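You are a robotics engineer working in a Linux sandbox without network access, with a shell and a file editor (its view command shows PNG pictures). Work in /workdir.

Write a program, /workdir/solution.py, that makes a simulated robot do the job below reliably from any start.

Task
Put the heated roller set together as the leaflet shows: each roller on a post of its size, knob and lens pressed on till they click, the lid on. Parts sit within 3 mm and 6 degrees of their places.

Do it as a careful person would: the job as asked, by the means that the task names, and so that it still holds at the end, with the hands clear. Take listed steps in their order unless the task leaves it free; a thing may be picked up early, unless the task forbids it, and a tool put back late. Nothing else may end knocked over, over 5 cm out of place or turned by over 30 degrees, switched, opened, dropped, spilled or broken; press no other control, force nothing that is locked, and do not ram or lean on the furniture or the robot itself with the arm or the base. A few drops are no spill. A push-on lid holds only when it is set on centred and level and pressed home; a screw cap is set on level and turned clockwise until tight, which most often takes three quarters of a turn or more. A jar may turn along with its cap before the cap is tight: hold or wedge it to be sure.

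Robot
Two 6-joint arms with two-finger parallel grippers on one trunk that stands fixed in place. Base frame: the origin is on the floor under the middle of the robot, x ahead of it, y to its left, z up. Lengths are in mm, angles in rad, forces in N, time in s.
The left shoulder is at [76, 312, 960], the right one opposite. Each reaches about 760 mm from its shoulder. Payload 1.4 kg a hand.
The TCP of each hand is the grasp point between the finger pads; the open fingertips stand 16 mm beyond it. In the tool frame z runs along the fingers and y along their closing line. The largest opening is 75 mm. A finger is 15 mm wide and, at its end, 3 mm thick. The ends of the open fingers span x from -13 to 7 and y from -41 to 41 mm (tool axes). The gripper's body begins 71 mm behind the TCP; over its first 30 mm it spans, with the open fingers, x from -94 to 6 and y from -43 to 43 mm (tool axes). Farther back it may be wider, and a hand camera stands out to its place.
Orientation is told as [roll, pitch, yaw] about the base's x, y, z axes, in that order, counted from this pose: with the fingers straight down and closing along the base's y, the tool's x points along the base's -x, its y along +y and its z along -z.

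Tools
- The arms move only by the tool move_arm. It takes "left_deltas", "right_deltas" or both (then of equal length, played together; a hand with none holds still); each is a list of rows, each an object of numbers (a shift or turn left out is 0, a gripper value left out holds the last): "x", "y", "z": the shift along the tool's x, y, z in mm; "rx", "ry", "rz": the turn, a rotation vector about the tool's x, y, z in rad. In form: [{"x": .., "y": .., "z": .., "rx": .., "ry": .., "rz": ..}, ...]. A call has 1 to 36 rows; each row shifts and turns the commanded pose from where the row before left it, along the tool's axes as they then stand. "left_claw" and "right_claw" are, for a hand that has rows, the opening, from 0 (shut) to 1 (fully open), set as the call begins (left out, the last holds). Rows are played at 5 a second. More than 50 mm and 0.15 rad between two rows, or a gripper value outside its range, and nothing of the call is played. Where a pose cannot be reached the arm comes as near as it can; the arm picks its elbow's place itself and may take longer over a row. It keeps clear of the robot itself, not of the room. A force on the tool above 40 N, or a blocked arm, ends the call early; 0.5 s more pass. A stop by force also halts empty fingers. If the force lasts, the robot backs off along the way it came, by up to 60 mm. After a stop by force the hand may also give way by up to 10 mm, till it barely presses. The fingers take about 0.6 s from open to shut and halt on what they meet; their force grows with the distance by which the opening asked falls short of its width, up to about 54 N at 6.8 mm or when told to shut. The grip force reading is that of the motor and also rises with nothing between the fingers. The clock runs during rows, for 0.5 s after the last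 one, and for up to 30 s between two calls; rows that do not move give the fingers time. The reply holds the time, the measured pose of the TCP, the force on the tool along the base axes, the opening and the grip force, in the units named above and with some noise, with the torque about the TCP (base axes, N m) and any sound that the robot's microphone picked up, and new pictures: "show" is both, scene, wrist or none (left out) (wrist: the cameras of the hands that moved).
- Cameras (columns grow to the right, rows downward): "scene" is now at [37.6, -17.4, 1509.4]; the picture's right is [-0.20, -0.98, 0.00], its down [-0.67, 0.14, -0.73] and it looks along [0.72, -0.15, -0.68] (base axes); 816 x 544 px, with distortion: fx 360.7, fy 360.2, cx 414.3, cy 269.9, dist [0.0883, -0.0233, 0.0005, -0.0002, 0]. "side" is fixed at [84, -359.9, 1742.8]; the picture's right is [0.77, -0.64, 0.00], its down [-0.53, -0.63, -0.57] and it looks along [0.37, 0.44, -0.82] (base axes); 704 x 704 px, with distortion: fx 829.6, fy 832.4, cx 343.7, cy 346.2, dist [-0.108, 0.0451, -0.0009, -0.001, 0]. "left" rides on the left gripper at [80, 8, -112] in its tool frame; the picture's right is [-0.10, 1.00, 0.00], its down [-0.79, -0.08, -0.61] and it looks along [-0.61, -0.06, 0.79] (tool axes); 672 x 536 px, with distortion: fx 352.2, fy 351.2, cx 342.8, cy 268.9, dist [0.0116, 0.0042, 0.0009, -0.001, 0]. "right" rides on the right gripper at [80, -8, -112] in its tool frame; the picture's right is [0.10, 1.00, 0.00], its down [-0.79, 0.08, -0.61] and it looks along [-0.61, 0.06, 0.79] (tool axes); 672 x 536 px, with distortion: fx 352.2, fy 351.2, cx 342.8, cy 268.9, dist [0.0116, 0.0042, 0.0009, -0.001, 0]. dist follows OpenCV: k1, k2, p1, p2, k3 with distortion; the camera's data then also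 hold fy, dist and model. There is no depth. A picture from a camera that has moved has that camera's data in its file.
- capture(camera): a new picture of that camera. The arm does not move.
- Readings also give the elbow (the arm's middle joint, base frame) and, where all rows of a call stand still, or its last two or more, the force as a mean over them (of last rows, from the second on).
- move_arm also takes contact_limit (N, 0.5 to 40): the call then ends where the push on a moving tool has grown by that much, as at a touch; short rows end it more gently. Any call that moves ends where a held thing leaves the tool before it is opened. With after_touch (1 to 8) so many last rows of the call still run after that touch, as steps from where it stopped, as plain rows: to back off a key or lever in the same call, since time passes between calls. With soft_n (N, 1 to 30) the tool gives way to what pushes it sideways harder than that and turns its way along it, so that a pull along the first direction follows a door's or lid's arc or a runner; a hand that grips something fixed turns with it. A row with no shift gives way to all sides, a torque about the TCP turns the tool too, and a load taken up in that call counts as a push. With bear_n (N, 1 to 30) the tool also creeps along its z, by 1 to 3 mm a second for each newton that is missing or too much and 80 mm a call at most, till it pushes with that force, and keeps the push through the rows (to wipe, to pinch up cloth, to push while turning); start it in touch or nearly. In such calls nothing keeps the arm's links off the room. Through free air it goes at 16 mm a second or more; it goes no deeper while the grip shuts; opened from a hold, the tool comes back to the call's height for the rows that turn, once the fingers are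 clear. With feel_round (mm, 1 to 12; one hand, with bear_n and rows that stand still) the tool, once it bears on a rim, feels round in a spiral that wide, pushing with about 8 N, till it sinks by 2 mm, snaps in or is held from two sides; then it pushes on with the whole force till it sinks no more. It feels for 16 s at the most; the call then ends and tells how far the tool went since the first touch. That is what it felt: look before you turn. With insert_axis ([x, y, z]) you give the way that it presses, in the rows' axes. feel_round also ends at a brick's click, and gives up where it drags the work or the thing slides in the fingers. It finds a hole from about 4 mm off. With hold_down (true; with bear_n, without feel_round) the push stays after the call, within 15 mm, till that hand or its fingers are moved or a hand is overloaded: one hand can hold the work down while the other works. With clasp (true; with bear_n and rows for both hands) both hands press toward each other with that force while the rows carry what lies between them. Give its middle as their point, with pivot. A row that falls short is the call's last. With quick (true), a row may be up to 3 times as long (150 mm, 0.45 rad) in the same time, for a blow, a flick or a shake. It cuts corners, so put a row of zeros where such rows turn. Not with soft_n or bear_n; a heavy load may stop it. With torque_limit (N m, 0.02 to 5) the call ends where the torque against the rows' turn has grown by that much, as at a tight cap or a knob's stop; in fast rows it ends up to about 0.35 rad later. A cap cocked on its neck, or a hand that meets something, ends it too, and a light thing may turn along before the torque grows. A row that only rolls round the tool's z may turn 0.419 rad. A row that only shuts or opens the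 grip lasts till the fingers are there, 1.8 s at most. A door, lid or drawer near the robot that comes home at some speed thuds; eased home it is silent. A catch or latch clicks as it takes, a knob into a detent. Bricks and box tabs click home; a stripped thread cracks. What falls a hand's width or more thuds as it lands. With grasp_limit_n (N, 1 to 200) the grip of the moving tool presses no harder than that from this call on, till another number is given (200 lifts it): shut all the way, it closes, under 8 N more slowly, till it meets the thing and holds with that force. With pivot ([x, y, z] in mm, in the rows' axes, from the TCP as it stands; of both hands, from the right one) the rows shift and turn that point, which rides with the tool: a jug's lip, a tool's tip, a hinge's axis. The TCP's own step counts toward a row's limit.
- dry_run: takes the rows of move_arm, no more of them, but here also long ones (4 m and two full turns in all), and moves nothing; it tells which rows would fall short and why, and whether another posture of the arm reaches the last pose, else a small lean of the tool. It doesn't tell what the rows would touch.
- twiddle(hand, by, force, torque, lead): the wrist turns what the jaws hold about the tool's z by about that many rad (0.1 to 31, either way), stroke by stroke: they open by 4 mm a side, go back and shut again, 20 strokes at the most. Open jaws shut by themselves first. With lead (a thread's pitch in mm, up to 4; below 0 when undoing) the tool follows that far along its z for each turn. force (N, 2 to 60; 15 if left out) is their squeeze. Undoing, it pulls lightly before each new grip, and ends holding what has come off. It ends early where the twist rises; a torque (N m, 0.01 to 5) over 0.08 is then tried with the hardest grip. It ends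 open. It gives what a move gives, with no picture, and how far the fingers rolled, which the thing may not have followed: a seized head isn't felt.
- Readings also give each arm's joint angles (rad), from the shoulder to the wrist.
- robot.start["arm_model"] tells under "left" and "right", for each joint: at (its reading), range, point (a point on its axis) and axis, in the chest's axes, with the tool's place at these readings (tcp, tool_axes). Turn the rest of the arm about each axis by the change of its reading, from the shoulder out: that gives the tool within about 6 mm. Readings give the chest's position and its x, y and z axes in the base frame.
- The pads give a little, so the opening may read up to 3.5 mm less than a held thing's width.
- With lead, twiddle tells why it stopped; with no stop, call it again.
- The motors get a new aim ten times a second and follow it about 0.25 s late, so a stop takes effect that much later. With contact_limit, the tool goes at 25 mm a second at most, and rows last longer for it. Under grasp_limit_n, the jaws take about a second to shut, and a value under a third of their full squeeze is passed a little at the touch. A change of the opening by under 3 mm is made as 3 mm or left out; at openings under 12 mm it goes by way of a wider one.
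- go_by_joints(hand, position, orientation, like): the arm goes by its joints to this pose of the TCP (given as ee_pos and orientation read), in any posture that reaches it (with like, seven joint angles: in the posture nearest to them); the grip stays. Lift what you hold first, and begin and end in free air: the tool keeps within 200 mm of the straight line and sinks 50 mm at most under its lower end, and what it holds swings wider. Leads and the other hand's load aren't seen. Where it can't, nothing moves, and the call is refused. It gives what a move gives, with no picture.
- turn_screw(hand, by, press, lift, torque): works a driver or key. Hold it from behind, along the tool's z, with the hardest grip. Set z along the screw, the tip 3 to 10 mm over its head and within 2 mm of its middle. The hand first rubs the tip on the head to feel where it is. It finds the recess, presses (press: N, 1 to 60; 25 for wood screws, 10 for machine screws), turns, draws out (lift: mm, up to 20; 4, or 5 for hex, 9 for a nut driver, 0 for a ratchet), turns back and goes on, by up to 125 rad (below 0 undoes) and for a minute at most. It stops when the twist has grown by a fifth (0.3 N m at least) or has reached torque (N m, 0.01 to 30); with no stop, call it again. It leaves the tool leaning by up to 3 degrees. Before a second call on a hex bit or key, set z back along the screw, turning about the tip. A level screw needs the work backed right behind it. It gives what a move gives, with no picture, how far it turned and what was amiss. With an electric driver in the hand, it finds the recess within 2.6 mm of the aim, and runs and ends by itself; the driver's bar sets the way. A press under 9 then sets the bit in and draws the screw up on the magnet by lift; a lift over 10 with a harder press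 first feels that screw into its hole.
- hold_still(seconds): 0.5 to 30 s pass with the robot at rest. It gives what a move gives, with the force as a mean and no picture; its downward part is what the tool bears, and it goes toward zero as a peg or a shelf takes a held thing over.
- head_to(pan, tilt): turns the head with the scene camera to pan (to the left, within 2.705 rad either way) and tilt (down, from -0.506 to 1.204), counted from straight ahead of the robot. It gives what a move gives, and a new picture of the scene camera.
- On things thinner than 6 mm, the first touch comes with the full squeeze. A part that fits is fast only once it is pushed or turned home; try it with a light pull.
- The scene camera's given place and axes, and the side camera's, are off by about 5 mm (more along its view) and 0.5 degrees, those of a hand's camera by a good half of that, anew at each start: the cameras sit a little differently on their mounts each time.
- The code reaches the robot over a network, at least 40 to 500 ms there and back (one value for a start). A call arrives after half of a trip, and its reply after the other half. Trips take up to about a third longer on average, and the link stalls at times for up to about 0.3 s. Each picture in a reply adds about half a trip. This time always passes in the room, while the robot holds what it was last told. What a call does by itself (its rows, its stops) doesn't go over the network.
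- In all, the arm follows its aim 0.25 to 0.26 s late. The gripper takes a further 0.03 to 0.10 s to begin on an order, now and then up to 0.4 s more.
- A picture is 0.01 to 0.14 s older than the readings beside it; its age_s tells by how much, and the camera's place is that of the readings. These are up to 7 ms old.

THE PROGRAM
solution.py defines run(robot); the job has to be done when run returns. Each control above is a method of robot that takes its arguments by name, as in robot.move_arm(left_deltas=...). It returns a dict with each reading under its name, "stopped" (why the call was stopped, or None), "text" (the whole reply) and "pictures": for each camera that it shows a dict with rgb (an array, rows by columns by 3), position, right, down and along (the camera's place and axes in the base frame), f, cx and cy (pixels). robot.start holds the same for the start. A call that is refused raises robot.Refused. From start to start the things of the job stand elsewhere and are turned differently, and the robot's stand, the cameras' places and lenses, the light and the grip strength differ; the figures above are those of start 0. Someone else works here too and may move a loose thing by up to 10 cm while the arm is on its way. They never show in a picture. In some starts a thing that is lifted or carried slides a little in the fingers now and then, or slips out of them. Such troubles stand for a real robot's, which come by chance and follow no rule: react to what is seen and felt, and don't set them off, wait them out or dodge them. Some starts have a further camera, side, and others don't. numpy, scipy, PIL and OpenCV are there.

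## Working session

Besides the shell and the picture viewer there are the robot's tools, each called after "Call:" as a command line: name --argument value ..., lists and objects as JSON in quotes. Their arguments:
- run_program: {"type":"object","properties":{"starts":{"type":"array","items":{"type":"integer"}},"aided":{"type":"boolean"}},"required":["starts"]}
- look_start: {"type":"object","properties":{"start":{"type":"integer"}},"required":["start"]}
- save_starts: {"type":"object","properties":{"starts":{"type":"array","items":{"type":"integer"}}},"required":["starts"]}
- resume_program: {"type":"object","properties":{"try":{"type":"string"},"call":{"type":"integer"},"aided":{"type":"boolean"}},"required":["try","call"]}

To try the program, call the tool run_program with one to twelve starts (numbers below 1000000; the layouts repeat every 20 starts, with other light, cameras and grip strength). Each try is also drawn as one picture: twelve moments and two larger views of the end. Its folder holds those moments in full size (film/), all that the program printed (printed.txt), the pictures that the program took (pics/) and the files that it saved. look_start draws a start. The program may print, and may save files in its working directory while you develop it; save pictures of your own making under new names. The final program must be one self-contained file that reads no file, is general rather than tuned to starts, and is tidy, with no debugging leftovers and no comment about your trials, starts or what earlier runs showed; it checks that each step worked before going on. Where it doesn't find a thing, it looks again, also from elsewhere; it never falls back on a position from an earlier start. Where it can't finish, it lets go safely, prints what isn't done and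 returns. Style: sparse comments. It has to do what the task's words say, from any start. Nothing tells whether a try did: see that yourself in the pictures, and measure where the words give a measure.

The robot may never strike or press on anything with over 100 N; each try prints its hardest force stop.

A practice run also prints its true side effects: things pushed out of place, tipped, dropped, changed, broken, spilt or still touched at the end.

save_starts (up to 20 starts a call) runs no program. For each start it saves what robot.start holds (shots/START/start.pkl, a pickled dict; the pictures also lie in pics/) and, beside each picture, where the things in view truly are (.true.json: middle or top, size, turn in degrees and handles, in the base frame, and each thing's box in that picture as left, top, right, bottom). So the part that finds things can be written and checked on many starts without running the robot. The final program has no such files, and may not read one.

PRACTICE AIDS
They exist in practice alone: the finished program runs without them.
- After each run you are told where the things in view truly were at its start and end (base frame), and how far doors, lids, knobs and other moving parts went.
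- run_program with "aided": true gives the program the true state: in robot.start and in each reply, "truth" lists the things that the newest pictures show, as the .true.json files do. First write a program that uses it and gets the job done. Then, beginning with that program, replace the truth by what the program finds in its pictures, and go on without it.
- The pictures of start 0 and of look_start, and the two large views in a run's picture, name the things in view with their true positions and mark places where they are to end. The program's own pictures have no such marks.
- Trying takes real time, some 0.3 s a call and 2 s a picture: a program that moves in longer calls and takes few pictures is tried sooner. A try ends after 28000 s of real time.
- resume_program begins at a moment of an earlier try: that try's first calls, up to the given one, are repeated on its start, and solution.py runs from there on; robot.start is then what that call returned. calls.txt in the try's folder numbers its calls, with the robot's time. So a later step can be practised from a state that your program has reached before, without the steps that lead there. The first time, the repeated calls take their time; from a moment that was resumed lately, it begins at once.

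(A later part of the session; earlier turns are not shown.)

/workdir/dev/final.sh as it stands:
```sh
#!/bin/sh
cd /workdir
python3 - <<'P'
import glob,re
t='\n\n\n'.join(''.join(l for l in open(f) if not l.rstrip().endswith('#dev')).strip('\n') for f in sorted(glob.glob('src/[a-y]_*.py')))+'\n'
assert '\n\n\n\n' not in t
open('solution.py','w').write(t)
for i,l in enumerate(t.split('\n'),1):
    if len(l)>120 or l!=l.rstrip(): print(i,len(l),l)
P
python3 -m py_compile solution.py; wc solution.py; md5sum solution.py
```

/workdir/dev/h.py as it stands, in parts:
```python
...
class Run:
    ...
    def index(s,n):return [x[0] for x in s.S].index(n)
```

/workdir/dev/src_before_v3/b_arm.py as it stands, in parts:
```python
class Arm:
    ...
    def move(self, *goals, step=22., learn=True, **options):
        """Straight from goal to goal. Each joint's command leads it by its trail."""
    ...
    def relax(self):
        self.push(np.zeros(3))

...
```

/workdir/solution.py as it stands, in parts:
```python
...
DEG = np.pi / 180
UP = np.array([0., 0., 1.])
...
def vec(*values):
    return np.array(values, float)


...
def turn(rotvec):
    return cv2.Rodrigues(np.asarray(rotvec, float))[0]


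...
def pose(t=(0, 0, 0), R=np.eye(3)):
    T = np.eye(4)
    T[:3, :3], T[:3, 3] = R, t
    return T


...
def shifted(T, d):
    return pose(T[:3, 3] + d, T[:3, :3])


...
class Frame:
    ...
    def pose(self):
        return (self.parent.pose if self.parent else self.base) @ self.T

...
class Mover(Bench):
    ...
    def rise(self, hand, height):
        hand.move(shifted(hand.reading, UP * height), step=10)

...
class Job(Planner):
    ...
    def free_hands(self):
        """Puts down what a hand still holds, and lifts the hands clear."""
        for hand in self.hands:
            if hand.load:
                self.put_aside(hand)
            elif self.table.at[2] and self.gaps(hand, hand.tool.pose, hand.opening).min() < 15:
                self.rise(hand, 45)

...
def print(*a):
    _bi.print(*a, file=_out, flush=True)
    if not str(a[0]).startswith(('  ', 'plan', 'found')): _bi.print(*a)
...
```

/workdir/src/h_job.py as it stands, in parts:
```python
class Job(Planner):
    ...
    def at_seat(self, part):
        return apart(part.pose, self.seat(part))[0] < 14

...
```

```bash
cd /workdir; cat src/f_bench.py
```

```text
class Hand(Arm):
    """An arm with the frames of its tool, camera and fingers as they truly lie. The wrist's frame holds
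    what the six joints' offsets and the mount make of the reading, the tool's the rest of the error."""
    REST = spread(2.5, .5)

    def __init__(self, robot, side, world):
        self.world = world
        self.offsets, self.effect = Frame(world, doubt=vec(.8, 1, 1.2, 2, 2, 3) * DEG), 0
        self.wrist = Frame(world, doubt=spread(4, 1))
        self.tool = Frame(world, self.wrist, doubt=self.REST)
        self.fingers = [Frame(world, self.tool, solids=finger_shape(way)) for way in (-1, 1)]
        super().__init__(robot, side)
        mount = inv(self.reading) @ camera_pose(robot.start['pictures'][side])
        self.camera = Frame(world, self.tool, mount, spread(2.5, .3))
        self.pieces = [*self.fingers, Frame(world, self.tool, solids=palm_shape())]
        shapes = [piece.solids for piece in self.pieces]
        self.skins = [np.vstack([solid.skin(step) for solid, step in zip(solids, steps)]) for solids, steps in zip(
            [*shapes[:2], shapes[2] + camera_shape(*mount[:3, 3])], [(5, 10, 16), (5, 10, 16), (16, 25, 10, 14)])]
        self.looked, self.load, self.span = self.reading, None, 0
        self.outward = np.sign(self.pivots[1][1])
        self.home = pose(self.pivots[1] * (1, 1, 0) + (210, 50 * self.outward, 1010), tool_axes(10 * DEG, 0))

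    def read(self, reply):
        super().read(reply)
        self.wrist.base = self.reading
        for finger, way in zip(self.fingers, (-1, 1)):
            finger.T = pose((0, way * self.opening / 2, 0))

    def play(self, *arguments, **options):
        reply = super().play(*arguments, **options)
        if self.load and not self.grips():
            part, self.load = self.load, None
            self.world.attach(part, None)
            part.known = False
            raise Trouble(f'the {part.name} has slipped out')
        return reply

    def grips(self):
        return self.span - 5.5 < self.opening < self.span + 3

    def points(self, opening):
        return np.vstack([skin + (0, way * opening / 2, 0) for skin, way in zip(self.skins, (-1, 1, 0))])

    def aim(self, T):
        """The reading at which the tool truly lies at T."""
        return T @ inv(self.tool.pose) @ self.reading

    def drift(self):
        """Carries the tool's error over to a new posture. On the way its load may have slid down."""
        far, angle = apart(self.reading, self.looked)
        way, world = far + 200 * angle, self.world
        effect = np.kron(np.eye(2), self.reading[:3, :3].T) @ self.forward(self.q)[1]
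        world.follow(self.wrist, self.offsets, effect - self.effect)
        kept = np.exp(-(way / 300) ** 2)
        world.follow(self.tool, self.tool, (kept - 1) * np.eye(6))
        world.loosen(self.tool, self.REST * np.sqrt(1 - kept ** 2) + spread(.3, .07) * min(way + .1, 16) ** .5)
        if self.load:
            world.loosen(self.load, spread(UP * min(far / 40, 3), 0))
        self.looked, self.effect = self.reading, effect


class Part(Frame):
    """grip: the height on the part, and how far along the pads it lies. stops: the heights over its seat at
    which it is lined up, to within play; the last lies 5 mm over the edge that it has to pass."""

    def __init__(self, world, name, solids, seat, width, grip, stops, play, clicks=False):
        super().__init__(world, solids=solids, name=name)
        self.seat, self.width, self.grip, self.stops, self.play = seat, width, grip, stops, play
        self.clicks = clicks
        self.known = self.missed = self.offered = self.done = False
        corners = np.vstack([solid.corners for solid in solids])
        self.height, self.half = corners[:, 2].max(), abs(corners[:, :2]).max(0)
        self.round = abs(self.half[0] - self.half[1]) < 1
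        self.wide = min(width + 22, 75)
        self.on_side = pose((-self.height / 2, 0, self.half[0]), turn((0, np.pi / 2, 0)))
        self.flip = pose(UP * self.height, np.diag([1, -1, -1]))
        self.skin = np.vstack([solid.skin(max(6, solid.radius / 8)) for solid in solids])

    def spins(self, T):
        """Whether at T it is the same from all sides."""
        return self.round and not lies(T)

    def doubt(self, T):
        """How it may be off if it rests about at T."""
        return spread((.5, 4, 4), (8, 0, 0)) if lies(T) else spread((5, 5, .5), 0 if self.round else UP * 6)


def grid(span, step):
    line = np.arange(-(span // step), span // step + 1) * step
    return np.stack(np.meshgrid(line, line, [0.]), -1).reshape(-1, 3)


class Bench:
    """What stands where, as the cameras tell it."""

    def __init__(self, robot):
        self.robot = robot
        world = self.world = World()
        self.hands = self.left, self.right = [Hand(robot, side, world) for side in ('left', 'right')]
        self.table = Frame(world)
        self.heater = Frame(world, solids=heater_shape(), name='heater')
        self.heater.known = False
        self.parts = [Part(world, size + ' roller', roller_shape(size), vec(x, SIZES[size][6], DECK),
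                           2 * SIZES[size][1], (54, 2), [POST + 5], 2) for size in SIZES for x in POST_ROWS]
        self.parts += [Part(world, 'pin cup', cup_shape(), CUP_RING, 38, (38, 6), [14], 1.4),
                       Part(world, 'lens', lens_shape(), SOCKET, 13.5, (13, 12), [11], .9, True),
                       Part(world, 'knob', knob_shape(), SHAFT, 25.5, (12, 10), [15], 1, True),
                       Part(world, 'lid', lid_shape(), LID_SEAT, 69, (83, 10), [72, RIM + 7], 1.3)]
        self.failures, self.way, self.presses, self.taken = [], (None, 0), 0, None
        self.random = np.random.default_rng(0)

    def seat(self, part):
        return self.heater.pose @ pose(part.seat)

    def unseen(self, view):
        return [piece for hand in self.hands if hand.camera is not view.camera for piece in hand.pieces]

    def take_in(self, view):
        """Fits all to a picture. If that goes poorly, the camera, the heater or a load may lie farther off."""
        world, skip = self.world, self.unseen(view)
        start = world.save()
        world.fit(view, skip)
        found = lambda: np.prod(world.tally(world.things()))
        for change, group, least, poor, good in ((self.turn_camera, self.obstacles(), 14, .7, .45),
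                                                 (self.jolt_camera, self.obstacles(), 70, .3, .6),
                                                 (self.move_heater, self.assembly(), 70, .3, .6),
                                                 (self.slide_load, self.loads(), 14, .87, .6)):
            count, share = world.tally(group)
            if count >= least and share < poor:
                first, before, seen = world.save(), found(), world.seen
                world.restore(start)
                change(view)
                changed = world.save()
                world.fit(view, skip)
                if found() > before + 7 + .06 * count and world.tally(group)[1] > good:
                    print('     took', change.__name__, round(before), round(found()))  #dev
                    start = changed
                else:
                    world.restore(first)
                    world.seen = seen
        gone, seen = world.missing(), world.seen
        if gone:
            world.restore(start)
            world.fit(view, skip + gone)
            world.seen = {**seen, **world.seen}

    def scatter(self, view, things, T, doubt):
        """The move, in the axes T, that lays the things' colours best on the picture."""
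        edges = Edges(view, things, [thing for thing in self.world.things() if thing not in things], 9).telling()
        best = np.eye(4)
        for scale, depth in ((2.5, 5), (.6, 3), (.2, 2)) * (len(edges.points) > 5):
            steps = self.random.uniform(-scale, scale, (1200, 6)) * doubt
            moves = np.tile(np.eye(4), (len(steps), 1, 1))
            moves[1:, :3, 3], moves[1:, :3, :3] = steps[1:, :3], Rotation.from_rotvec(steps[1:, 3:]).as_matrix()
            best = best @ moves[view.likeness(edges, T @ best @ moves @ inv(T), depth).argmax()]
        return best

    def turn_camera(self, view):
        tool, world, cov = view.camera.parent, self.world, self.world.cov
        move = self.scatter(view, self.obstacles(), tool.pose, world.doubt(tool, self.heater) + spread(1.5, .5))
        world.tell(tool, self.heater, inv(self.heater.pose) @ tool.pose @ inv(move), spread(.1, .01))
        world.cov = cov

    def jolt_camera(self, view):
        self.world.loosen(view.camera.parent, spread(7, 1.5))
        self.turn_camera(view)

    def move_heater(self, view):
        move = self.scatter(view, self.assembly(), self.heater.pose, spread((40, 40, 0), UP * 4))
        self.heater.T = self.heater.T @ move
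        self.world.loosen(self.heater, spread((5, 5, 0), UP * 3))

    def slide_load(self, view):
        for part in self.loads():
            part.T = self.scatter(view, [part], part.parent.pose, spread((3, 0, 3), (0, 5, 0))) @ part.T
            A = adjoint(inv(part.T))
            self.world.cov[part.slot, part.slot] += A * spread((2, .3, 2), (.5, 3, .5)) ** 2 @ A.T

    def loads(self):
        """The held parts that reach far enough out of the fingers to show how they lie."""
        return [hand.load for hand in self.hands if hand.load and hand.load.height > 30]

    def obstacles(self, but=None):
        grounds = self.table, self.heater
        return [thing for thing in self.world.things() if thing.parent in grounds and thing is not but]

    def assembly(self):
        return [thing for thing in self.obstacles() if self.heater in (thing, thing.parent)]

    def find_heater(self, view):
        """Two of its ring marks give a guess at its place and height; the fit tells which guess holds."""
        world, eye = self.world, view.camera.at
        rings = [(size[0], vec(x, size[6], DECK), size[5] - 3) for size in SIZES.values() for x in POST_ROWS]
        rays = {colour: [ray / -ray[2] for ray in view.blobs(colour) if ray[2] < -.1] for colour, _, _ in rings}
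        guesses = []
        for (one, a, _), (other, b, _) in itertools.combinations(rings, 2):
            for ra, rb in itertools.product(rays[one], rays[other]):
                drop = norm(b - a) / (norm(rb - ra) + 1e-9)
                if one != other and 90 < drop < 600:
                    T = upright((0, 0, 0), np.arctan2(*(rb - ra)[1::-1]) - np.arctan2(*(b - a)[1::-1]))
                    guesses.append(shifted(T, eye + drop * ra - place(T, a)))
        if not guesses:
            return False
        guesses, score = np.array(guesses), 0
        around = np.array([turn(UP * k * np.pi / 4)[0] for k in range(8)])
        for colour, middle, radius in rings:
            for kind, r, weight in ((colour, radius, 1), ('white', radius + 10, .25)):
                points = np.einsum('mij,nj->mni', guesses[:, :3, :3], middle + r * around) + guesses[:, None, :3, 3]
                share = view.sample(cv2.GaussianBlur(view.share(kind), (0, 0), 2), view.project(points))
                score = score + weight * np.sqrt(share.mean(1))
        saved, best = world.save(), (.55, None)
        for T in guesses[np.argsort(-score)[:6]]:
            world.put(self.table, None, T, spread(40, UP * 10))
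            world.put(self.heater, self.table, np.eye(4), 0)
            world.fit(view, self.unseen(view))
            count, share = world.seen.get(self.heater, (0, 0))
            if count > 40 and share > best[0]:
                best = share, world.save()
            world.restore(saved)
            if best[0] > .8:
                break
        world.restore(best[1] or saved)
        return self.heater.known

    def guesses(self, part, view, posture, yaws, fallen):
        """Places where a part's colour fits in this posture, the best first; on the heater only if it may be there."""
        grounds = [(self.table, 0), (self.heater, DECK)][:2 if part.offered or fallen and part.round else 1]
        eye, others, found = view.camera.at, self.obstacles(part), []
        depth, middle = max(2.5, part.half[0] / 10), place(posture, UP * part.height / 2)[2]
        parts = [thing for thing in others if thing is not self.heater]
        rays = view.blobs(part.solids[0].colour, 6, parts) if part.round else view.blobs('violet', 200)
        for ray, (ground, level) in itertools.product(rays, grounds):
            foot = eye + ray * (ground.at[2] + level + middle - eye[2]) / ray[2] - UP * middle
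            if ray[2] > -.1 or not self.within_reach(foot):
                continue
            shifts = grid(1.4 * middle + 6, depth * 1.2)
            if level:
                shifts = shifts[self.gap(foot + shifts - UP * 6, [self.heater]) < 0]
            shifts = shifts[self.gap(foot + shifts + UP * (8 + part.half[0] * bool(level)), others) > part.half[0] - 4]
            moves = np.tile(np.eye(4), (len(shifts), 1, 1))
            moves[:, :3, 3] = shifts
            for yaw in yaws if len(moves) else ():
                part.parent, part.T = None, upright(foot, yaw * DEG) @ posture
                edges = Edges(view, [part], spacing=5 if part.round else 10).telling()
                if len(edges.points) > 5:
                    score = view.likeness(edges, moves, depth) / max(len(edges.points), .7 * edges.whole)
                    found.append((score.max(), ground, inv(ground.pose) @ shifted(part.T, shifts[score.argmax()])))
        return [guess[1:] for guess in sorted(found, key=lambda guess: -guess[0]) if guess[0] > .2]

    def tries(self, part, view, fallen):
        """Where to try a part: in its seat, standing elsewhere, and lying either way round. With each
        come its doubt, and the share of its edges that is enough to try no further."""
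        if part.offered:
            yield self.heater, pose(part.seat), spread(1, 1.5), .6
        yaws = [0] if part.round else np.arange(-90, 90, 7.5)
        for ground, T in self.guesses(part, view, np.eye(4), yaws, fallen)[:4]:
            yield ground, T, part.doubt(T), .8
        if fallen and part.round:
            for ground, T in self.guesses(part, view, part.on_side, range(0, 360, 15), fallen)[:3]:
                for way in (T, T @ part.flip):
                    yield ground, way, part.doubt(T), 1

    def find(self, part, view, fallen=False):
        """Looks for a part. Edges that it takes from its twin don't count, and if it lies, an end has to show."""
        world, best = self.world, (0, None, self.world.seen)
        saved, others = world.save(), [thing for thing in world.things() if thing is not part]
        twins = [thing for thing in others if thing.name == part.name]
        twins_found = lambda *more: sum(np.prod(seen) for seen in world.match(view, twins, [*others, *more]).values())
        before = twins_found()
        hands = np.vstack([place(hand.tool.pose, hand.points(hand.opening)) for hand in self.hands])
        for ground, T, doubt, enough in self.tries(part, view, fallen):
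            world.put(part, ground, T, doubt)
            world.fit(view, others)
            count, share = world.tally([part])
            share = (count * share + twins_found(part) - before) / max(count, .4 * Edges(view, [part]).whole + 1)
            sideways = lies(T) and abs(unit(place(inv(part.pose), view.camera.at) - UP * part.height / 2)[2]) < .4
            print('      try', part.name, part.at, lies(T) and round(heading(part.pose) / DEG), count, round(share, 2)) if fallen else 0  #dev
            possible = not sideways and self.gap(hands, [part]).min() > -6
            if count >= 10 and share > .6 and count * (share - .5) > best[0] and possible:
                best = count * (share - .5), world.save(), {**best[2], **world.seen}
                if share > enough:
                    break
            world.restore(saved)
        world.restore(best[1] or saved)
        world.seen = best[2]
        return best[1] is not None

    def mistaken(self, part, view):
        """How a small part has landed shows only from near by. Sets it right if another posture fits clearly better."""
        world, saved, seen = self.world, self.world.save(), self.world.seen
        others = [thing for thing in world.things() if thing is not part]
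        foot = place(part.T, UP * part.height / 2) * (1, 1, 0) + UP * DECK * (part.parent is self.heater)
        postures = [np.eye(4), part.flip, *(pose(R=turn(UP * k * np.pi / 9)) @ part.on_side for k in range(18))]
        fits = []
        for T in [part.T] + [shifted(posture, foot) for posture in postures]:
            world.put(part, part.parent, T, part.doubt(T))
            world.fit(view, others)
            fits.append((view.closeness(Edges(view, [part], others, 2).telling()), world.save()))
            world.restore(saved)
        score, state = max(fits, key=lambda fit: fit[0])
        print('    postures', round(fits[0][0]), round(fits[1][0]), round(fits[2][0]), round(score))  #dev
        better = score > max(fits[0][0] + 9, 0)
        world.restore(state if better else saved)
        world.seen = seen
        return better

    def within_reach(self, point):
        return min(norm(point - hand.pivots[1]) for hand in self.hands) < 790

    def gap(self, points, things):
        """About how far each point is from the nearest of the things."""
        gaps = np.full(len(points), 60.)
        for thing in things:
            local = place(inv(thing.pose), points)
            for solid in thing.solids:
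                near = np.linalg.norm(local - solid.middle, axis=1) < solid.radius + 60
                gaps[near] = np.minimum(gaps[near], solid.gap(local[near]))
        return gaps
```

```bash
cd /workdir; cat > dev/askew.py <<'E'


_open_up, _ASKEW = Job.open_up, set()
def _askew(self, hand, part):
    if part.round and part.height < 45 and part not in _ASKEW and self.at_seat(part):
        _ASKEW.add(part)
        g = np.random.default_rng(int(abs(self.robot.start['left_ee_pos'][0]) * 10) + self.parts.index(part))
        a = g.uniform(0, 2 * np.pi); t = g.uniform(10, 25) * DEG; s = g.uniform(2.5, 5)
        hand.relax()
        self.rise(hand, 14)
        c = part.at
        d = vec(np.cos(a), np.sin(a), 0)
        hand.move(pose(c + s * d, turn(np.cross(UP, d) * t * g.choice([-1, 1]))) @ pose(-c) @ hand.reading)
        hand.move(shifted(hand.reading, -UP * 7), step=4, learn=False)
        print('ASKEW', part.name, round(a / DEG), round(t / DEG), round(s, 1))
    return _open_up(self, hand, part)
Job.open_up = _askew
_finish = Job.finish
def _going_on(self, part):
    try: _finish(self, part)
    except Trouble as t:
        print('GAVE UP', t)
        self.free_hands()
Job.finish = _going_on
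E
dev/final.sh; python3 -m pyflakes solution.py 2>&1 | head; dev/mk.sh dev/askew.py; cat src/b_arm.py
```

```text
 1697 10493 84313 solution.py
96b79a413667ed1e84cddeb09d3fe2f4  solution.py
python3.13: No module named pyflakes
class Arm:
    """Moves one arm in terms of its readings, and makes up for the friction in its joints."""
    JOINTS = [0, 1, 3, 4, 5, 6]
    STRAIGHTEST = .4
    STIFFNESS = vec(80, 80, 80, 15, 10, 10)
    GRAIN = vec(1, 1, 1.5, 2, 2, 3) * 1e-3
    # How far each joint trails its command while it runs down and up.
    TRAIL = np.array([[-4, -26, -18, -12, -10, -8], [4, 27, 4, 14, 11, 8]]) * 1e-3

    def __init__(self, robot, side):
        self.robot, self.side = robot, side
        start = robot.start
        model = start['arm_model'][side]
        chest = pose(start['chest position'], np.array(start['chest axes']).T)
        self.zero = np.array(model['at'])[self.JOINTS]
        self.range = np.array(model['range'])[self.JOINTS]
        self.range[2, 0] = self.STRAIGHTEST
        self.pivots = place(chest, np.array(model['point'])[self.JOINTS])
        self.axes = unit(np.array(model['axis'])[self.JOINTS] @ chest[:3, :3].T)
        self.rest = chest @ pose(model['tcp'], Rotation.from_matrix(np.array(model['tool_axes']).T).as_matrix())
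        self.trail = self.TRAIL.copy()
        self.snapped = False
        self.read(start)
        self.command = self.reading

    def forward(self, q):
        T, points, axes = np.eye(4), [], []
        for point, axis, angle in zip(self.pivots, self.axes, q - self.zero):
            points.append(place(T, point))
            axes.append(T[:3, :3] @ axis)
            R = turn(axis * angle)
            T = T @ pose(point - R @ point, R)
        T = T @ self.rest
        return T, np.vstack([np.cross(axes, T[:3, 3] - points).T, np.transpose(axes)])

    def inverse(self, goal, q):
        """Joint angles for a pose, and by how much they miss it."""
        scale = vec(1, 1, 1, 200, 200, 200)
        for _ in range(25):
            T, J = self.forward(q)
            miss = scale * np.r_[goal[:3, 3] - T[:3, 3], rotvec(goal[:3, :3] @ T[:3, :3].T)]
            if norm(miss) < .02:
                break
            J = J * scale[:, None]
            for _ in range(2):  # the second time without the joints that are at their ends
                step = np.linalg.solve(J.T @ J + 30 * np.eye(6), J.T @ miss)
                J *= np.where(step < 0, q > self.range[:, 0], q < self.range[:, 1])
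            q = np.clip(q + step * min(1, .4 / abs(step).max()), *self.range.T)
        return q, norm(miss)

    def bend(self, goal):
        """How far the elbow is bent at a pose; zero if that is out of reach or a joint is near its end."""
        q, miss = self.inverse(goal, vec(0, .7, 1.2, .5, 1.57, 0))
        room = np.minimum(q - self.range[:, 0], self.range[:, 1] - q)
        return q[2] * (miss < .5 and q[2] > .6 and room.min() > .1)

    def bearing(self, point):
        return np.arctan2(*(point - self.pivots[1])[1::-1])

    def read(self, reply):
        get = lambda name: np.array(reply[f'{self.side}_{name}'], float)
        roll, pitch, yaw = get('orientation')
        self.reading = pose(get('ee_pos'), tool_axes(-pitch, yaw, roll))
        self.q = self.inverse(self.reading, get('joint angles')[self.JOINTS])[0]
        self.force = get('mean force' if f'{self.side}_mean force' in reply else 'force')
        self.opening = float(get('opening'))

    def play(self, commands, rest=0, **options):
        rows = []
        for goal in commands:
            first = self.command
            far, angle = apart(first, goal)
            count = int(max(far / 45, angle / .14)) + 1
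            for k in range(count):
                T = between(first, goal, (k + 1) / count)
                step = inv(self.command) @ T
                rows.append(dict(zip(('x', 'y', 'z', 'rx', 'ry', 'rz'), [*step[:3, 3], *rotvec(step[:3, :3])])))
                self.command = T
        rows += [{'x': 0.}] * rest
        while True:
            reply = self.robot.move_arm(**{self.side + '_deltas': rows[:36]}, **options)
            rows = rows[36:]
            self.read(reply)
            for sound in re.findall('snap|click|pop', str(reply.get('heard'))):
                self.snapped = sound != 'pop'
            if reply['stopped'] or 'out of reach' in reply['text']:
                self.command, rows = self.reading, []
            if not rows:
                return reply

    def lead(self):
        return self.inverse(self.command, self.q)[0] - self.q

    def move(self, *goals, step=22., learn=True, **options):
        """Straight from goal to goal. Each joint's command leads it by its trail."""
        first, path = self.reading, []
        for goal in goals:
            far, angle = apart(first, goal)
            count = int(max(far / step, angle * 300 / step)) + 1
            path += [between(first, goal, (k + 1) / count) for k in range(count)]
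            first = goal
        q = turning = self.q
        lead, way, commands = self.lead(), np.zeros(6), []
        for T in path:
            q = self.inverse(T, q)[0]
            going = abs(q - turning) > self.GRAIN
            way = np.where(going, np.sign(q - turning), way)
            turning = np.where(going, q, turning)
            lead = np.where(way > 0, self.trail[1], np.where(way < 0, self.trail[0], lead))
            commands.append(self.forward(q + lead)[0])
        if self.play(commands, 2, **options)['stopped'] or learn and apart(self.reading, goal)[0] > 45:
            raise Trouble(f'the {self.side} arm was held up')
        if learn:
            self.learn(way, q)

    def learn(self, way, wanted):
        """What a joint fell short by adds to its trail, and partly to the opposite one, as a load would."""
        self.trail += (wanted - self.q) * abs(way) * (.5 + .2 * np.outer((-1, 1), way))
        usual = self.TRAIL[1] - self.TRAIL[0]
        width = np.clip(self.trail[1] - self.trail[0], .6 * usual, 1.5 * usual)
        self.trail = np.clip(self.trail.mean(0), -.06, .06) + np.outer((-.5, .5), width)

    def nudge(self, point, shift, twist=None):
        """Shifts a point that rides with the tool by a little: up or down with the shoulder, sideways with
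        the wrist, whose short levers make the finest steps. A twist is about the vertical."""
        before, J = self.q, self.forward(self.q)[1]
        J = np.vstack([J[:3] + np.cross(J[3:].T, point - self.reading[:3, 3]).T, 100 * J[5]])
        rows, joints = [0, 1], [3, 4]
        for row, joint, wanted in ((2, 1, shift[2]), (3, 5, twist is not None)):
            if wanted:
                rows, joints = rows + [row], joints + [joint]
        J, target, change = J[np.ix_(rows, joints)], np.r_[shift, 100 * (twist or 0)][rows], np.zeros(6)
        change[joints] = np.linalg.solve(J.T @ J + 300 * np.eye(len(rows)), J.T @ target)
        way = np.sign(change) * (abs(change) > .0015)
        lead = np.where(way > 0, self.trail[1], np.where(way < 0, self.trail[0], self.lead()))
        self.play([self.forward(before + change * abs(way) + lead)[0]], 2)
        self.learn(way, before + change)

    def push(self, force):
        """Sets the commands so far beyond where the arm stands that it pushes with this force."""
        lead = force @ self.forward(self.q)[1][:3] / 1000 / self.STIFFNESS
        goal = self.forward(self.q + lead + self.trail.mean(0))[0]
        count = int(apart(self.command, goal)[0] / 8) + 1
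        self.play([between(self.command, goal, (k + 1) / count) for k in range(count)], 2)

    def relax(self):
        self.push(np.zeros(3))

    def claw(self, opening):
        return {self.side + '_claw': float(np.clip(opening / 75, 0, 1))}

    def grip(self, opening):
        self.play([], 6, **self.claw(opening))
```

Call:
run_program --starts '[128,100,101,102,103,104]'

```text
start 128: the program ran to its end; ended at 1059 s after 503 calls; force stops 0; side effects: none; picture: runs/037_start128/film.png
truly, at the start (base frame, mm): large roller middle [503.0, 257.0, 779.0], turned 180.0 degrees; large roller middle [503.0, 187.0, 779.0], turned 180.0 degrees; medium roller middle [503.0, 119.0, 779.0], turned 180.0 degrees; medium roller middle [503.0, 55.0, 779.0], turned 180.0 degrees; small roller middle [503.0, -45.0, 779.0], turned 180.0 degrees; small roller middle [503.0, -103.0, 779.0], turned 180.0 degrees; pin cup middle [503.0, -197.0, 774.0], turned 180.0 degrees; roller lid middle [661.0, -110.0, 793.0], turned -90.0 degrees; heat knob middle [553.0, -140.0, 757.0], turned 180.0 degrees; lamp lens middle [563.0, -200.0, 758.0], turned 180.0 degrees; hair towel middle [576.0, 576.0, 763.0], its own corners [[556.0, 567.0, 745.0], [682.0, 479.0, 748.0], [667.0, 660.0, 745.0], [465.0, 712.0, 745.0]], 33% lying open
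truly, at the end (base frame, mm): large roller middle [685.0, 228.0, 815.0], turned 178.0 degrees; large roller middle [624.0, 228.0, 815.0], turned -173.0 degrees; medium roller middle [686.0, 178.0, 815.0], turned -159.0 degrees; medium roller middle [625.0, 178.0, 815.0], turned -153.0 degrees; small roller middle [685.0, 134.0, 815.0], turned -147.0 degrees; small roller middle [625.0, 134.0, 815.0], turned -144.0 degrees; pin cup middle [655.0, 90.0, 810.0], turned -160.0 degrees; roller lid middle [654.0, 160.0, 829.0], turned -90.0 degrees; heat knob middle [574.0, 100.0, 793.0], turned -162.0 degrees; lamp lens middle [574.0, 235.0, 794.0], turned -155.0 degrees; hair towel middle [576.0, 576.0, 763.0], its own corners [[556.0, 567.0, 745.0], [682.0, 479.0, 748.0], [667.0, 660.0, 745.0], [465.0, 712.0, 745.0]], 33% lying open
ASKEW lens 43 20 3.2
Trying again: the lens does not go in.
ASKEW knob 252 14 4.3
The roller set is put together.
calls 503 clock 1059.1 real 1741 cpu 230

start 100: the program ran to its end; ended at 886 s after 422 calls; force stops 0; side effects: none; picture: runs/037_start100/film.png
truly, at the start (base frame, mm): large roller middle [503.0, 257.0, 779.0], turned 180.0 degrees; large roller middle [503.0, 187.0, 779.0], turned 180.0 degrees; medium roller middle [503.0, 119.0, 779.0], turned 180.0 degrees; medium roller middle [503.0, 55.0, 779.0], turned 180.0 degrees; small roller middle [503.0, -45.0, 779.0], turned 180.0 degrees; small roller middle [503.0, -103.0, 779.0], turned 180.0 degrees; pin cup middle [503.0, -197.0, 774.0], turned 180.0 degrees; roller lid middle [661.0, -110.0, 793.0], turned -90.0 degrees; heat knob middle [553.0, -140.0, 757.0], turned 180.0 degrees; lamp lens middle [563.0, -200.0, 758.0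], turned 180.0 degrees; hair towel middle [576.0, 576.0, 763.0], its own corners [[556.0, 567.0, 745.0], [682.0, 479.0, 748.0], [667.0, 660.0, 745.0], [465.0, 712.0, 745.0]], 33% lying open
truly, at the end (base frame, mm): large roller middle [684.0, 228.0, 815.0], turned -179.0 degrees; large roller middle [624.0, 228.0, 815.0], turned -174.0 degrees; medium roller middle [685.0, 178.0, 815.0], turned -159.0 degrees; medium roller middle [624.0, 178.0, 815.0], turned -153.0 degrees; small roller middle [685.0, 134.0, 815.0], turned -147.0 degrees; small roller middle [625.0, 134.0, 815.0], turned -144.0 degrees; pin cup middle [655.0, 90.0, 810.0], turned -108.0 degrees; roller lid middle [654.0, 160.0, 829.0], turned -90.0 degrees; heat knob middle [573.0, 100.0, 793.0], turned -160.0 degrees; lamp lens middle [573.0, 235.0, 794.0], turned -123.0 degrees; hair towel middle [576.0, 576.0, 763.0], its own corners [[556.0, 567.0, 745.0], [682.0, 479.0, 748.0], [667.0, 660.0, 745.0], [465.0, 712.0, 745.0]], 33% lying open
ASKEW lens 43 20 3.2
ASKEW knob 252 14 4.3
Trying again: the lid has slipped out.
The roller set is put together.
calls 422 clock 885.8 real 1447 cpu 182

start 101: the program ran to its end; ended at 1685 s after 461 calls; force stops 1, the hardest at 40 N; side effects: none; picture: runs/037_start101/film.png
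truly, at the start (base frame, mm): large roller middle [503.0, 257.0, 779.0], turned 180.0 degrees; large roller middle [503.0, 187.0, 779.0], turned 180.0 degrees; medium roller middle [503.0, 119.0, 779.0], turned 180.0 degrees; medium roller middle [503.0, 55.0, 779.0], turned 180.0 degrees; small roller middle [503.0, -45.0, 779.0], turned 180.0 degrees; small roller middle [503.0, -103.0, 779.0], turned 180.0 degrees; pin cup middle [503.0, -197.0, 774.0], turned 180.0 degrees; roller lid middle [661.0, -110.0, 793.0], turned -90.0 degrees; heat knob middle [553.0, -140.0, 757.0], turned 180.0 degrees; lamp lens middle [563.0, -200.0, 758.0], turned 180.0 degrees; hair towel middle [576.0, 576.0, 763.0], its own corners [[556.0, 567.0, 745.0], [682.0, 479.0, 748.0], [667.0, 660.0, 745.0], [465.0, 712.0, 745.0]], 33% lying open
truly, at the end (base frame, mm): large roller middle [684.0, 227.0, 815.0], turned 179.0 degrees; large roller middle [625.0, 228.0, 815.0], turned -172.0 degrees; medium roller middle [685.0, 178.0, 815.0], turned -159.0 degrees; medium roller middle [624.0, 178.0, 815.0], turned -153.0 degrees; small roller middle [685.0, 134.0, 815.0], turned -147.0 degrees; small roller middle [625.0, 134.0, 815.0], turned -145.0 degrees; pin cup middle [655.0, 91.0, 810.0], turned -107.0 degrees; roller lid middle [654.0, 160.0, 829.0], turned -90.0 degrees; heat knob middle [571.0, 112.0, 798.0], turned -166.0 degrees; lamp lens middle [573.0, 235.0, 794.0], turned -171.0 degrees
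ASKEW lens 39 20 4.3
Trying again: the lens has not clicked.
ASKEW knob 113 14 3.7
Trying again: the knob is not where it was.
Trying again: the knob is not where it was.
Trying again: no hand can take the knob to its place.
Trying again: the knob is not where it was.
Trying again: the knob is not where it was.
Trying again: the knob is not where it was.
GAVE UP the knob could not be put in its place
Not done: knob.
calls 461 clock 1684.9 real 2592 cpu 694

start 102: the program ran to its end; ended at 738 s after 357 calls; force stops 0; side effects: none; picture: runs/037_start102/film.png
truly, at the start (base frame, mm): large roller middle [503.0, 257.0, 779.0], turned 180.0 degrees; large roller middle [503.0, 187.0, 779.0], turned 180.0 degrees; medium roller middle [503.0, 119.0, 779.0], turned 180.0 degrees; medium roller middle [503.0, 55.0, 779.0], turned 180.0 degrees; small roller middle [503.0, -45.0, 779.0], turned 180.0 degrees; small roller middle [503.0, -103.0, 779.0], turned 180.0 degrees; pin cup middle [503.0, -197.0, 774.0], turned 180.0 degrees; roller lid middle [661.0, -110.0, 793.0], turned -90.0 degrees; heat knob middle [553.0, -140.0, 757.0], turned 180.0 degrees; lamp lens middle [563.0, -200.0, 758.0], turned 180.0 degrees; green work board middle [575.0, 25.0, 744.0], turned -90.0 degrees; roller heater middle [638.0, 160.0, 791.0], turned -90.0 degrees
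truly, at the end (base frame, mm): large roller middle [684.0, 228.0, 815.0], turned 178.0 degrees; large roller middle [625.0, 228.0, 815.0], turned -172.0 degrees; medium roller middle [685.0, 178.0, 815.0], turned -158.0 degrees; medium roller middle [625.0, 178.0, 815.0], turned -152.0 degrees; small roller middle [685.0, 133.0, 815.0], turned -146.0 degrees; small roller middle [624.0, 133.0, 815.0], turned -139.0 degrees; pin cup middle [655.0, 90.0, 810.0], turned -106.0 degrees; roller lid middle [655.0, 160.0, 829.0], turned -90.0 degrees; heat knob middle [573.0, 100.0, 793.0], turned -172.0 degrees; lamp lens middle [574.0, 235.0, 794.0], turned -130.0 degrees; hair towel middle [576.0, 576.0, 763.0], its own corners [[556.0, 567.0, 745.0], [682.0, 479.0, 748.0], [667.0, 660.0, 745.0], [465.0, 712.0, 745.0]], 33% lying open
ASKEW lens 280 21 4.1
ASKEW knob 28 14 2.9
The roller set is put together.
calls 357 clock 738.0 real 1147 cpu 119

start 103: the program ran to its end; ended at 935 s after 413 calls; force stops 0; side effects: none; picture: runs/037_start103/film.png
truly, at the start (base frame, mm): large roller middle [503.0, 257.0, 779.0], turned 180.0 degrees; large roller middle [503.0, 187.0, 779.0], turned 180.0 degrees; medium roller middle [503.0, 119.0, 779.0], turned 180.0 degrees; medium roller middle [503.0, 55.0, 779.0], turned 180.0 degrees; small roller middle [503.0, -45.0, 779.0], turned 180.0 degrees; small roller middle [503.0, -103.0, 779.0], turned 180.0 degrees; pin cup middle [503.0, -197.0, 774.0], turned 180.0 degrees; roller lid middle [661.0, -110.0, 793.0], turned -90.0 degrees; heat knob middle [553.0, -140.0, 757.0], turned 180.0 degrees; lamp lens middle [563.0, -200.0, 758.0], turned 180.0 degrees; roller heater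 middle [638.0, 160.0, 791.0], turned -90.0 degrees; green work board middle [575.0, 25.0, 744.0], turned -90.0 degrees
truly, at the end (base frame, mm): large roller middle [684.0, 228.0, 815.0], turned 178.0 degrees; large roller middle [625.0, 228.0, 815.0], turned -173.0 degrees; medium roller middle [685.0, 178.0, 815.0], turned -159.0 degrees; medium roller middle [625.0, 178.0, 815.0], turned -153.0 degrees; small roller middle [684.0, 134.0, 815.0], turned -147.0 degrees; small roller middle [625.0, 134.0, 815.0], turned -143.0 degrees; pin cup middle [655.0, 90.0, 810.0], turned -106.0 degrees; roller lid middle [655.0, 160.0, 829.0], turned -90.0 degrees; heat knob middle [574.0, 100.0, 793.0], turned 167.0 degrees; lamp lens middle [574.0, 235.0, 794.0], turned -153.0 degrees; hair towel middle [576.0, 576.0, 763.0], its own corners [[556.0, 567.0, 745.0], [682.0, 479.0, 748.0], [667.0, 660.0, 745.0], [465.0, 712.0, 745.0]], 33% lying open
ASKEW lens 240 15 4.1
Trying again: the lens is not in the grip.
Trying again: the lens is not in the grip.
Trying again: something is in the way of the lens.
Trying again: the knob is not where it was.
ASKEW knob 354 13 3.0
The roller set is put together.
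calls 413 clock 934.4 real 1380 cpu 184

start 104: the program ran to its end; ended at 1926 s after 494 calls; force stops 0; side effects: none; picture: runs/037_start104/film.png
truly, at the start (base frame, mm): large roller middle [503.0, 257.0, 779.0], turned 180.0 degrees; large roller middle [503.0, 187.0, 779.0], turned 180.0 degrees; medium roller middle [503.0, 119.0, 779.0], turned 180.0 degrees; medium roller middle [503.0, 55.0, 779.0], turned 180.0 degrees; small roller middle [503.0, -45.0, 779.0], turned 180.0 degrees; small roller middle [503.0, -103.0, 779.0], turned 180.0 degrees; pin cup middle [503.0, -197.0, 774.0], turned 180.0 degrees; roller lid middle [661.0, -110.0, 793.0], turned -90.0 degrees; heat knob middle [553.0, -140.0, 757.0], turned 180.0 degrees; lamp lens middle [563.0, -200.0, 758.0], turned 180.0 degrees; hair towel middle [576.0, 576.0, 763.0], its own corners [[556.0, 567.0, 745.0], [682.0, 479.0, 748.0], [667.0, 660.0, 745.0], [465.0, 712.0, 745.0]], 33% lying open
truly, at the end (base frame, mm): large roller middle [685.0, 228.0, 815.0], turned 178.0 degrees; large roller middle [626.0, 228.0, 815.0], turned -174.0 degrees; medium roller middle [685.0, 178.0, 815.0], turned -159.0 degrees; medium roller middle [625.0, 178.0, 815.0], turned -153.0 degrees; small roller middle [685.0, 134.0, 815.0], turned -147.0 degrees; small roller middle [625.0, 134.0, 815.0], turned -134.0 degrees; pin cup middle [655.0, 91.0, 810.0], turned -159.0 degrees; roller lid middle [656.0, 160.0, 829.0], turned -90.0 degrees; heat knob middle [574.0, 100.0, 793.0], turned -116.0 degrees; lamp lens middle [574.0, 235.0, 794.0], turned 48.0 degrees; hair towel middle [576.0, 576.0, 763.0], its own corners [[556.0, 567.0, 745.0], [682.0, 479.0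, 748.0], [667.0, 660.0, 745.0], [465.0, 712.0, 745.0]], 33% lying open
ASKEW lens 175 23 4.9
ASKEW knob 222 25 2.7
Trying again: something is in the way of the knob.
The roller set is put together.
calls 494 clock 1925.7 real 3073 cpu 939
```

```bash
cd /workdir; grep -n "ASKEW knob" runs/037_start101/log.txt; awk '/ASKEW knob/{f=1} f' runs/037_start101/log.txt | grep -v "^      try" | cut -c1-190 | head -90
```

```text
223:ASKEW knob 113 14 3.7
ASKEW knob 113 14 3.7
    look #295 l [-1.1 13.5 -4.7 -2.1 -1.1  0.5] [ 0.2  0.8 -0.8] lar:34/0.5 lar:28/0.8 med:70/0.8 med:16/0.9 sma:24/0.9 sma:60/0.8 pin:39/0.7 kno:62/0.1 lid:182/1.0
    look #297 l [-1.9  9.3 -5.6 -1.8 -1.8  0.3] [-0.5 -1.7 -1. ] hea:16/1.0 lar:67/0.9 lar:42/0.8 med:42/0.9 med:4/1.0 sma:10/0.8 sma:45/1.0 pin:28/0.9 len:15/1.0 lid:105/0.9
    look #299 l [-7.3  9.5 -4.1 -1.3 -2.2 -0.1] [-1.1  0.5 -0.5] hea:16/0.9 lar:39/0.9 med:21/0.7 med:30/0.9 sma:41/1.0 sma:58/0.9 pin:29/0.8 len:11/1.0 kno:37/0.6 lid:144/0.9
    seated? [ 8.  12.9 12.8] [-56.2  -9.2] 9.3 (np.int64(37), np.float64(0.5945945945945946))
    seated? [ 8.  12.9 12.8] [-56.2  -9.2] 9.3 (np.int64(37), np.float64(0.5945945945945946))
plan knob left 13.0 [-60.   10.5  66.5] (array([467. , 262.4, 764.9]), -113)
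    look #301 l [-7.2  8.4 -3.5 -1.2 -2.3  0.2] [ 0.2 -1.  -1. ] hea:24/1.0 lar:56/0.8 lar:5/1.0 med:44/0.9 med:7/1.0 sma:25/0.8 sma:81/0.8 pin:20/0.8 len:15/0.9 kno:58/0.5 lid:109/0.9
    postures 10 3 -8 29
    seated? [ 6.2 16.9 12.8] [-43.2 -37.2] 40.8 (np.int64(58), np.float64(0.4827586206896552))
    seated? [ 6.2 16.9 12.8] [-43.2 -37.2] 40.8 (np.int64(58), np.float64(0.4827586206896552))
plan knob left 9.5 [  60.  -138.   -21.8] False
    look #304 l [10.8 -4.5 -2.   0.6  0.4 -0.3] [-0.7 -1.4 -0.6] hea:23/1.0 lar:64/0.9 lar:14/1.0 med:89/0.8 med:40/1.0 sma:70/0.9 sma:75/0.8 pin:58/1.0 len:14/0.8 kno:64/0.2 lid:34/0.9
    postures -8 20 24 24
    seated? [-0.6 13.8 18. ] [0. 0.] 0.0 (np.int64(64), np.float64(0.25))
    seated? [-0.6 13.8 18. ] [0. 0.] 0.0 (np.int64(64), np.float64(0.25))
plan knob left 16.9 [-120.   -20.5   81.5] (array([464.7, 263. , 765.1]), -98)
    look #308 l [-4.7 12.3 -5.7 -2.2 -1.6  0.8] [-1.7  0.2 -2.3] lar:72/0.7 lar:33/0.7 med:98/0.9 sma:31/0.9 sma:85/0.7 pin:25/0.8 kno:70/0.2 lid:131/0.9
    postures -23 -11 -15 14
    seated? [ 8.9  8.7 12.6] [-54.9  15.3] -15.5 (np.int64(70), np.float64(0.2))
    seated? [ 8.9  8.7 12.6] [-54.9  15.3] -15.5 (np.int64(70), np.float64(0.2))
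plan knob left 12.6 [-60.  -14.4  66.5] (array([467. , 262.4, 764.9]), -113)
    look #310 l [-4.8 13.3 -5.1 -2.1 -1.8  0.2] [-1.   1.6 -1.6] hea:10/0.7 lar:66/0.8 lar:14/0.6 med:94/0.8 med:25/0.8 sma:63/0.9 pin:39/0.8 len:1/1.0 kno:60/0.3 lid:161/0.9
    postures 8 -2 -9 26
    seated? [-7.7 10.5 13. ] [56.6  7.1] 7.1 (np.int64(60), np.float64(0.3333333333333333))
    seated? [-7.7 10.5 13. ] [56.6  7.1] 7.1 (np.int64(60), np.float64(0.3333333333333333))
plan knob left 12.9 [ 120.     8.3 -110.2] (array([481.5, 172.6, 764.8]), -110)
    look #312 l [-8.5 10.8 -3.  -1.5 -2.3  0. ] [-0.9  1.1 -1.2] hea:23/1.0 lar:56/0.7 lar:5/1.0 med:59/0.9 med:1/1.0 sma:26/0.5 sma:67/0.8 pin:20/0.9 len:15/0.7 kno:73/0.3 lid:115/0.9
    postures 5 -2 -6 36
    seated? [ 6.4 16.6 12.8] [-44.5 -35.6] 38.7 (np.int64(73), np.float64(0.3287671232876712))
    seated? [ 6.4 16.6 12.8] [-44.5 -35.6] 38.7 (np.int64(73), np.float64(0.3287671232876712))
plan knob left 9.5 [  56.  -140.2  -21.8] False
    look #316 l [10.4 -5.  -1.4  0.8  0.4 -0.3] [-0.3 -1.2 -1.5] hea:20/0.9 lar:71/0.9 lar:22/0.9 med:87/0.8 med:46/1.0 sma:73/0.9 sma:76/0.8 pin:56/0.9 len:15/0.9 kno:44/0.2 lid:37/1.0
    postures -7 12 8 12
    seated? [-0.9 13.9  0.1] [0. 0.] 0.0 (np.int64(44), np.float64(0.20454545454545456))
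    seated? [-0.9 13.9  0.1] [0. 0.] 0.0 (np.int64(44), np.float64(0.20454545454545456))
plan knob left 4.2 [ 28.  -20.5 -21.8] False
    look #320 l [-2.6 12.2 -5.3 -1.7 -1.6  0.1] [-0.3 -0.1 -2.6] hea:8/0.6 lar:102/0.9 lar:30/0.6 med:100/0.9 med:6/0.7 sma:5/0.8 sma:71/1.0 pin:36/0.9 len:15/0.7 kno:38/0.2 lid:168/0.9
Trying again: the knob is not where it was.
    look #322 l [-2.9 11.2 -4.6 -1.8 -1.6  0.1] [-1.   0.3 -2. ] hea:19/0.9 lar:69/0.9 lar:28/0.8 med:27/0.9 sma:35/1.0 sma:60/0.9 pin:28/1.0 len:15/1.0 lid:99/0.9
    look #324 l [-7.5  9.2 -4.  -1.2 -2.3 -0. ] [-0.7  0.1 -2.5] hea:18/0.8 lar:34/0.9 med:27/0.7 med:38/0.9 sma:40/0.8 sma:58/0.9 pin:28/0.9 len:11/1.0 kno:36/0.6 lid:146/0.9
    seated? [ 7.7 12.7 12.9] [-56.3  -8.7] 8.8 (np.int64(36), np.float64(0.6111111111111112))
    seated? [ 7.7 12.7 12.9] [-56.3  -8.7] 8.8 (np.int64(36), np.float64(0.6111111111111112))
plan knob left 12.9 [-60.    9.9  66.5] (array([467. , 262.4, 764.8]), -113)
    look #326 l [-6.7  7.8 -3.4 -1.2 -2.3  0.3] [ 1.1 -1.8 -2.8] hea:23/1.0 lar:56/0.7 lar:4/1.0 med:46/0.9 med:5/1.0 sma:25/0.7 sma:81/0.8 pin:20/0.9 len:15/1.0 kno:59/0.4 lid:111/0.9
    postures 2 4 -9 31
    seated? [ 6.2 16.8 12.7] [-43.7 -36.5] 39.9 (np.int64(59), np.float64(0.4067796610169492))
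    seated? [ 6.2 16.8 12.7] [-43.7 -36.5] 39.9 (np.int64(59), np.float64(0.4067796610169492))
plan knob left 9.5 [  60.  -139.   -21.8] False
    look #329 l [10.9 -4.2 -1.7  0.6  0.5 -0.3] [-0.2 -0.9 -2.1] hea:22/0.9 lar:63/0.9 lar:11/1.0 med:86/0.8 med:38/1.0 sma:70/0.9 sma:74/0.8 pin:59/0.9 len:17/0.9 kno:63/0.3 lid:42/0.9
    postures -7 16 10 16
    seated? [-1.  14.   0.1] [0. 0.] 0.0 (np.int64(63), np.float64(0.25396825396825395))
    seated? [-1.  14.   0.1] [0. 0.] 0.0 (np.int64(63), np.float64(0.25396825396825395))
plan knob left 4.6 [ 36.  -20.5 -21.8] False
    look #333 l [-3.3 12.5 -5.5 -2.  -1.5  0.2] [-0.8  0.3 -3.7] hea:3/1.0 lar:66/0.7 lar:28/0.6 med:72/0.9 med:5/0.8 sma:16/0.9 sma:57/0.8 pin:25/0.9 len:9/0.4 kno:39/0.1 lid:167/0.9
    postures -1 1 -14 22
    seated? [-7.7 10.8 12.9] [56.8  5.2] 5.2 (np.int64(39), np.float64(0.10256410256410256))
    seated? [-7.7 10.8 12.9] [56.8  5.2] 5.2 (np.int64(39), np.float64(0.10256410256410256))
plan knob left 12.9 [ 120.     6.4 -110.2] (array([481.5, 172.6, 764.8]), -110)
    look #335 l [-8.2 11.1 -3.2 -1.4 -2.3  0.1] [-0.7  0.9 -3.2] hea:22/1.0 lar:58/0.7 lar:4/0.8 med:68/0.9 med:2/1.0 sma:26/0.7 sma:68/0.8 pin:21/0.8 len:15/0.7 kno:73/0.4 lid:117/0.9
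    postures 1 3 -7 34
    seated? [ 6.  16.4 13.1] [-44.9 -35.1] 38.0 (np.int64(73), np.float64(0.3698630136986301))
    seated? [ 6.  16.4 13.1] [-44.9 -35.1] 38.0 (np.int64(73), np.float64(0.3698630136986301))
plan knob left 9.4 [  56.  -140.8  -21.8] False
    look #339 l [10.3 -4.7 -1.2  0.7  0.4 -0.2] [-0.2 -1.  -2.9] hea:20/0.9 lar:73/0.9 lar:22/1.0 med:87/0.8 med:47/1.0 sma:74/0.9 sma:77/0.8 pin:56/0.9 len:15/1.0 kno:56/0.3 lid:41/0.9
    postures -6 18 11 18
    seated? [-0.9 13.9  0.1] [0. 0.] 0.0 (np.int64(56), np.float64(0.32142857142857145))
    seated? [-0.9 13.9  0.1] [0. 0.] 0.0 (np.int64(56), np.float64(0.32142857142857145))
plan knob left 4.6 [ 36.  -20.5 -21.8] False
    look #343 l [-3.1 12.2 -5.3 -2.  -1.5  0.3] [-0.6 -0.1 -4.6] hea:3/1.0 lar:68/0.7 lar:29/0.7 med:72/0.9 med:6/0.7 sma:17/0.9 sma:57/0.9 pin:25/0.9 len:9/0.4 kno:39/0.1 lid:166/0.9
Trying again: the knob is not where it was.
    look #345 l [-2.5 11.1 -4.3 -1.9 -1.6  0.2] [-0.5  0.1 -3.6] hea:19/0.9 lar:69/0.9 lar:23/1.0 med:24/1.0 sma:41/1.0 sma:61/0.9 pin:28/0.9 len:14/0.9 lid:97/0.9
    look #347 l [-7.5  8.7 -3.7 -1.2 -2.3  0. ] [-0.5 -0.5 -4.2] hea:17/0.8 lar:35/0.9 med:27/0.7 med:39/1.0 sma:40/0.8 sma:58/0.9 pin:28/0.9 len:11/1.0 kno:36/0.6 lid:148/0.9
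    seated? [ 7.8 12.6 12.8] [-56.4  -8.2] 8.3 (np.int64(36), np.float64(0.6111111111111112))
    seated? [ 7.8 12.6 12.8] [-56.4  -8.2] 8.3 (np.int64(36), np.float64(0.6111111111111112))
plan knob left 12.9 [-60.    9.5  66.5] (array([467. , 262.4, 764.8]), -113)
    look #349 l [-6.9  7.8 -3.6 -1.2 -2.3  0.4] [ 0.9 -2.1 -4.9] hea:21/1.0 lar:56/0.7 lar:7/0.9 med:55/0.9 sma:24/0.8 sma:68/0.8 pin:20/1.0 len:15/1.0 kno:58/0.4 lid:117/1.0
    postures 14 1 -8 33
    seated? [ 6.1 16.8 12.8] [-43.7 -36.6] 40.0 (np.int64(58), np.float64(0.4482758620689655))
    seated? [ 6.1 16.8 12.8] [-43.7 -36.6] 40.0 (np.int64(58), np.float64(0.4482758620689655))
plan knob left 9.5 [  60.  -138.8  -21.8] False
    look #352 l [10.4 -4.2 -1.3  0.6  0.4 -0.2] [-0.3 -1.1 -3.5] hea:22/0.9 lar:66/0.9 lar:15/0.9 med:85/0.9 med:45/1.0 sma:76/0.9 sma:73/0.8 pin:58/0.9 len:17/0.9 kno:63/0.3 lid:36/0.9
    postures -2 27 30 30
    seated? [-0.7 14.1 18. ] [0. 0.] 0.0 (np.int64(63), np.float64(0.30158730158730157))
    seated? [-0.7 14.1 18. ] [0. 0.] 0.0 (np.int64(63), np.float64(0.30158730158730157))
Trying again: no hand can take the knob to its place.
    look #356 l [-2.2 10.4 -5.1 -1.6 -1.7 -0. ] [-0.5 -0.9 -5.3] hea:21/0.9 lar:69/0.9 lar:43/0.7 med:47/0.9 med:4/1.0 sma:41/1.0 sma:60/0.9 pin:30/0.9 len:13/1.0 kno:55/0.2 lid:105/0.9
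    look #358 l [-2.4  8.5 -4.6 -1.8 -1.6  0.4] [-0.4 -2.6 -4.7] hea:19/0.9 lar:69/0.9 lar:31/0.9 med:27/1.0 sma:20/0.9 sma:61/0.9 pin:28/0.9 len:15/0.9 lid:100/0.9
    look #360 l [-7.3  8.8 -3.8 -1.2 -2.4  0. ] [-0.5 -0.5 -5. ] hea:18/0.7 lar:25/1.0 med:33/0.8 med:42/1.0 sma:40/0.7 sma:58/0.9 pin:28/0.9 len:11/1.0 kno:36/0.6 lid:146/0.9
    seated? [ 7.7 13.  12.8] [-55.9 -11.1] 11.2 (np.int64(36), np.float64(0.5833333333333334))
```

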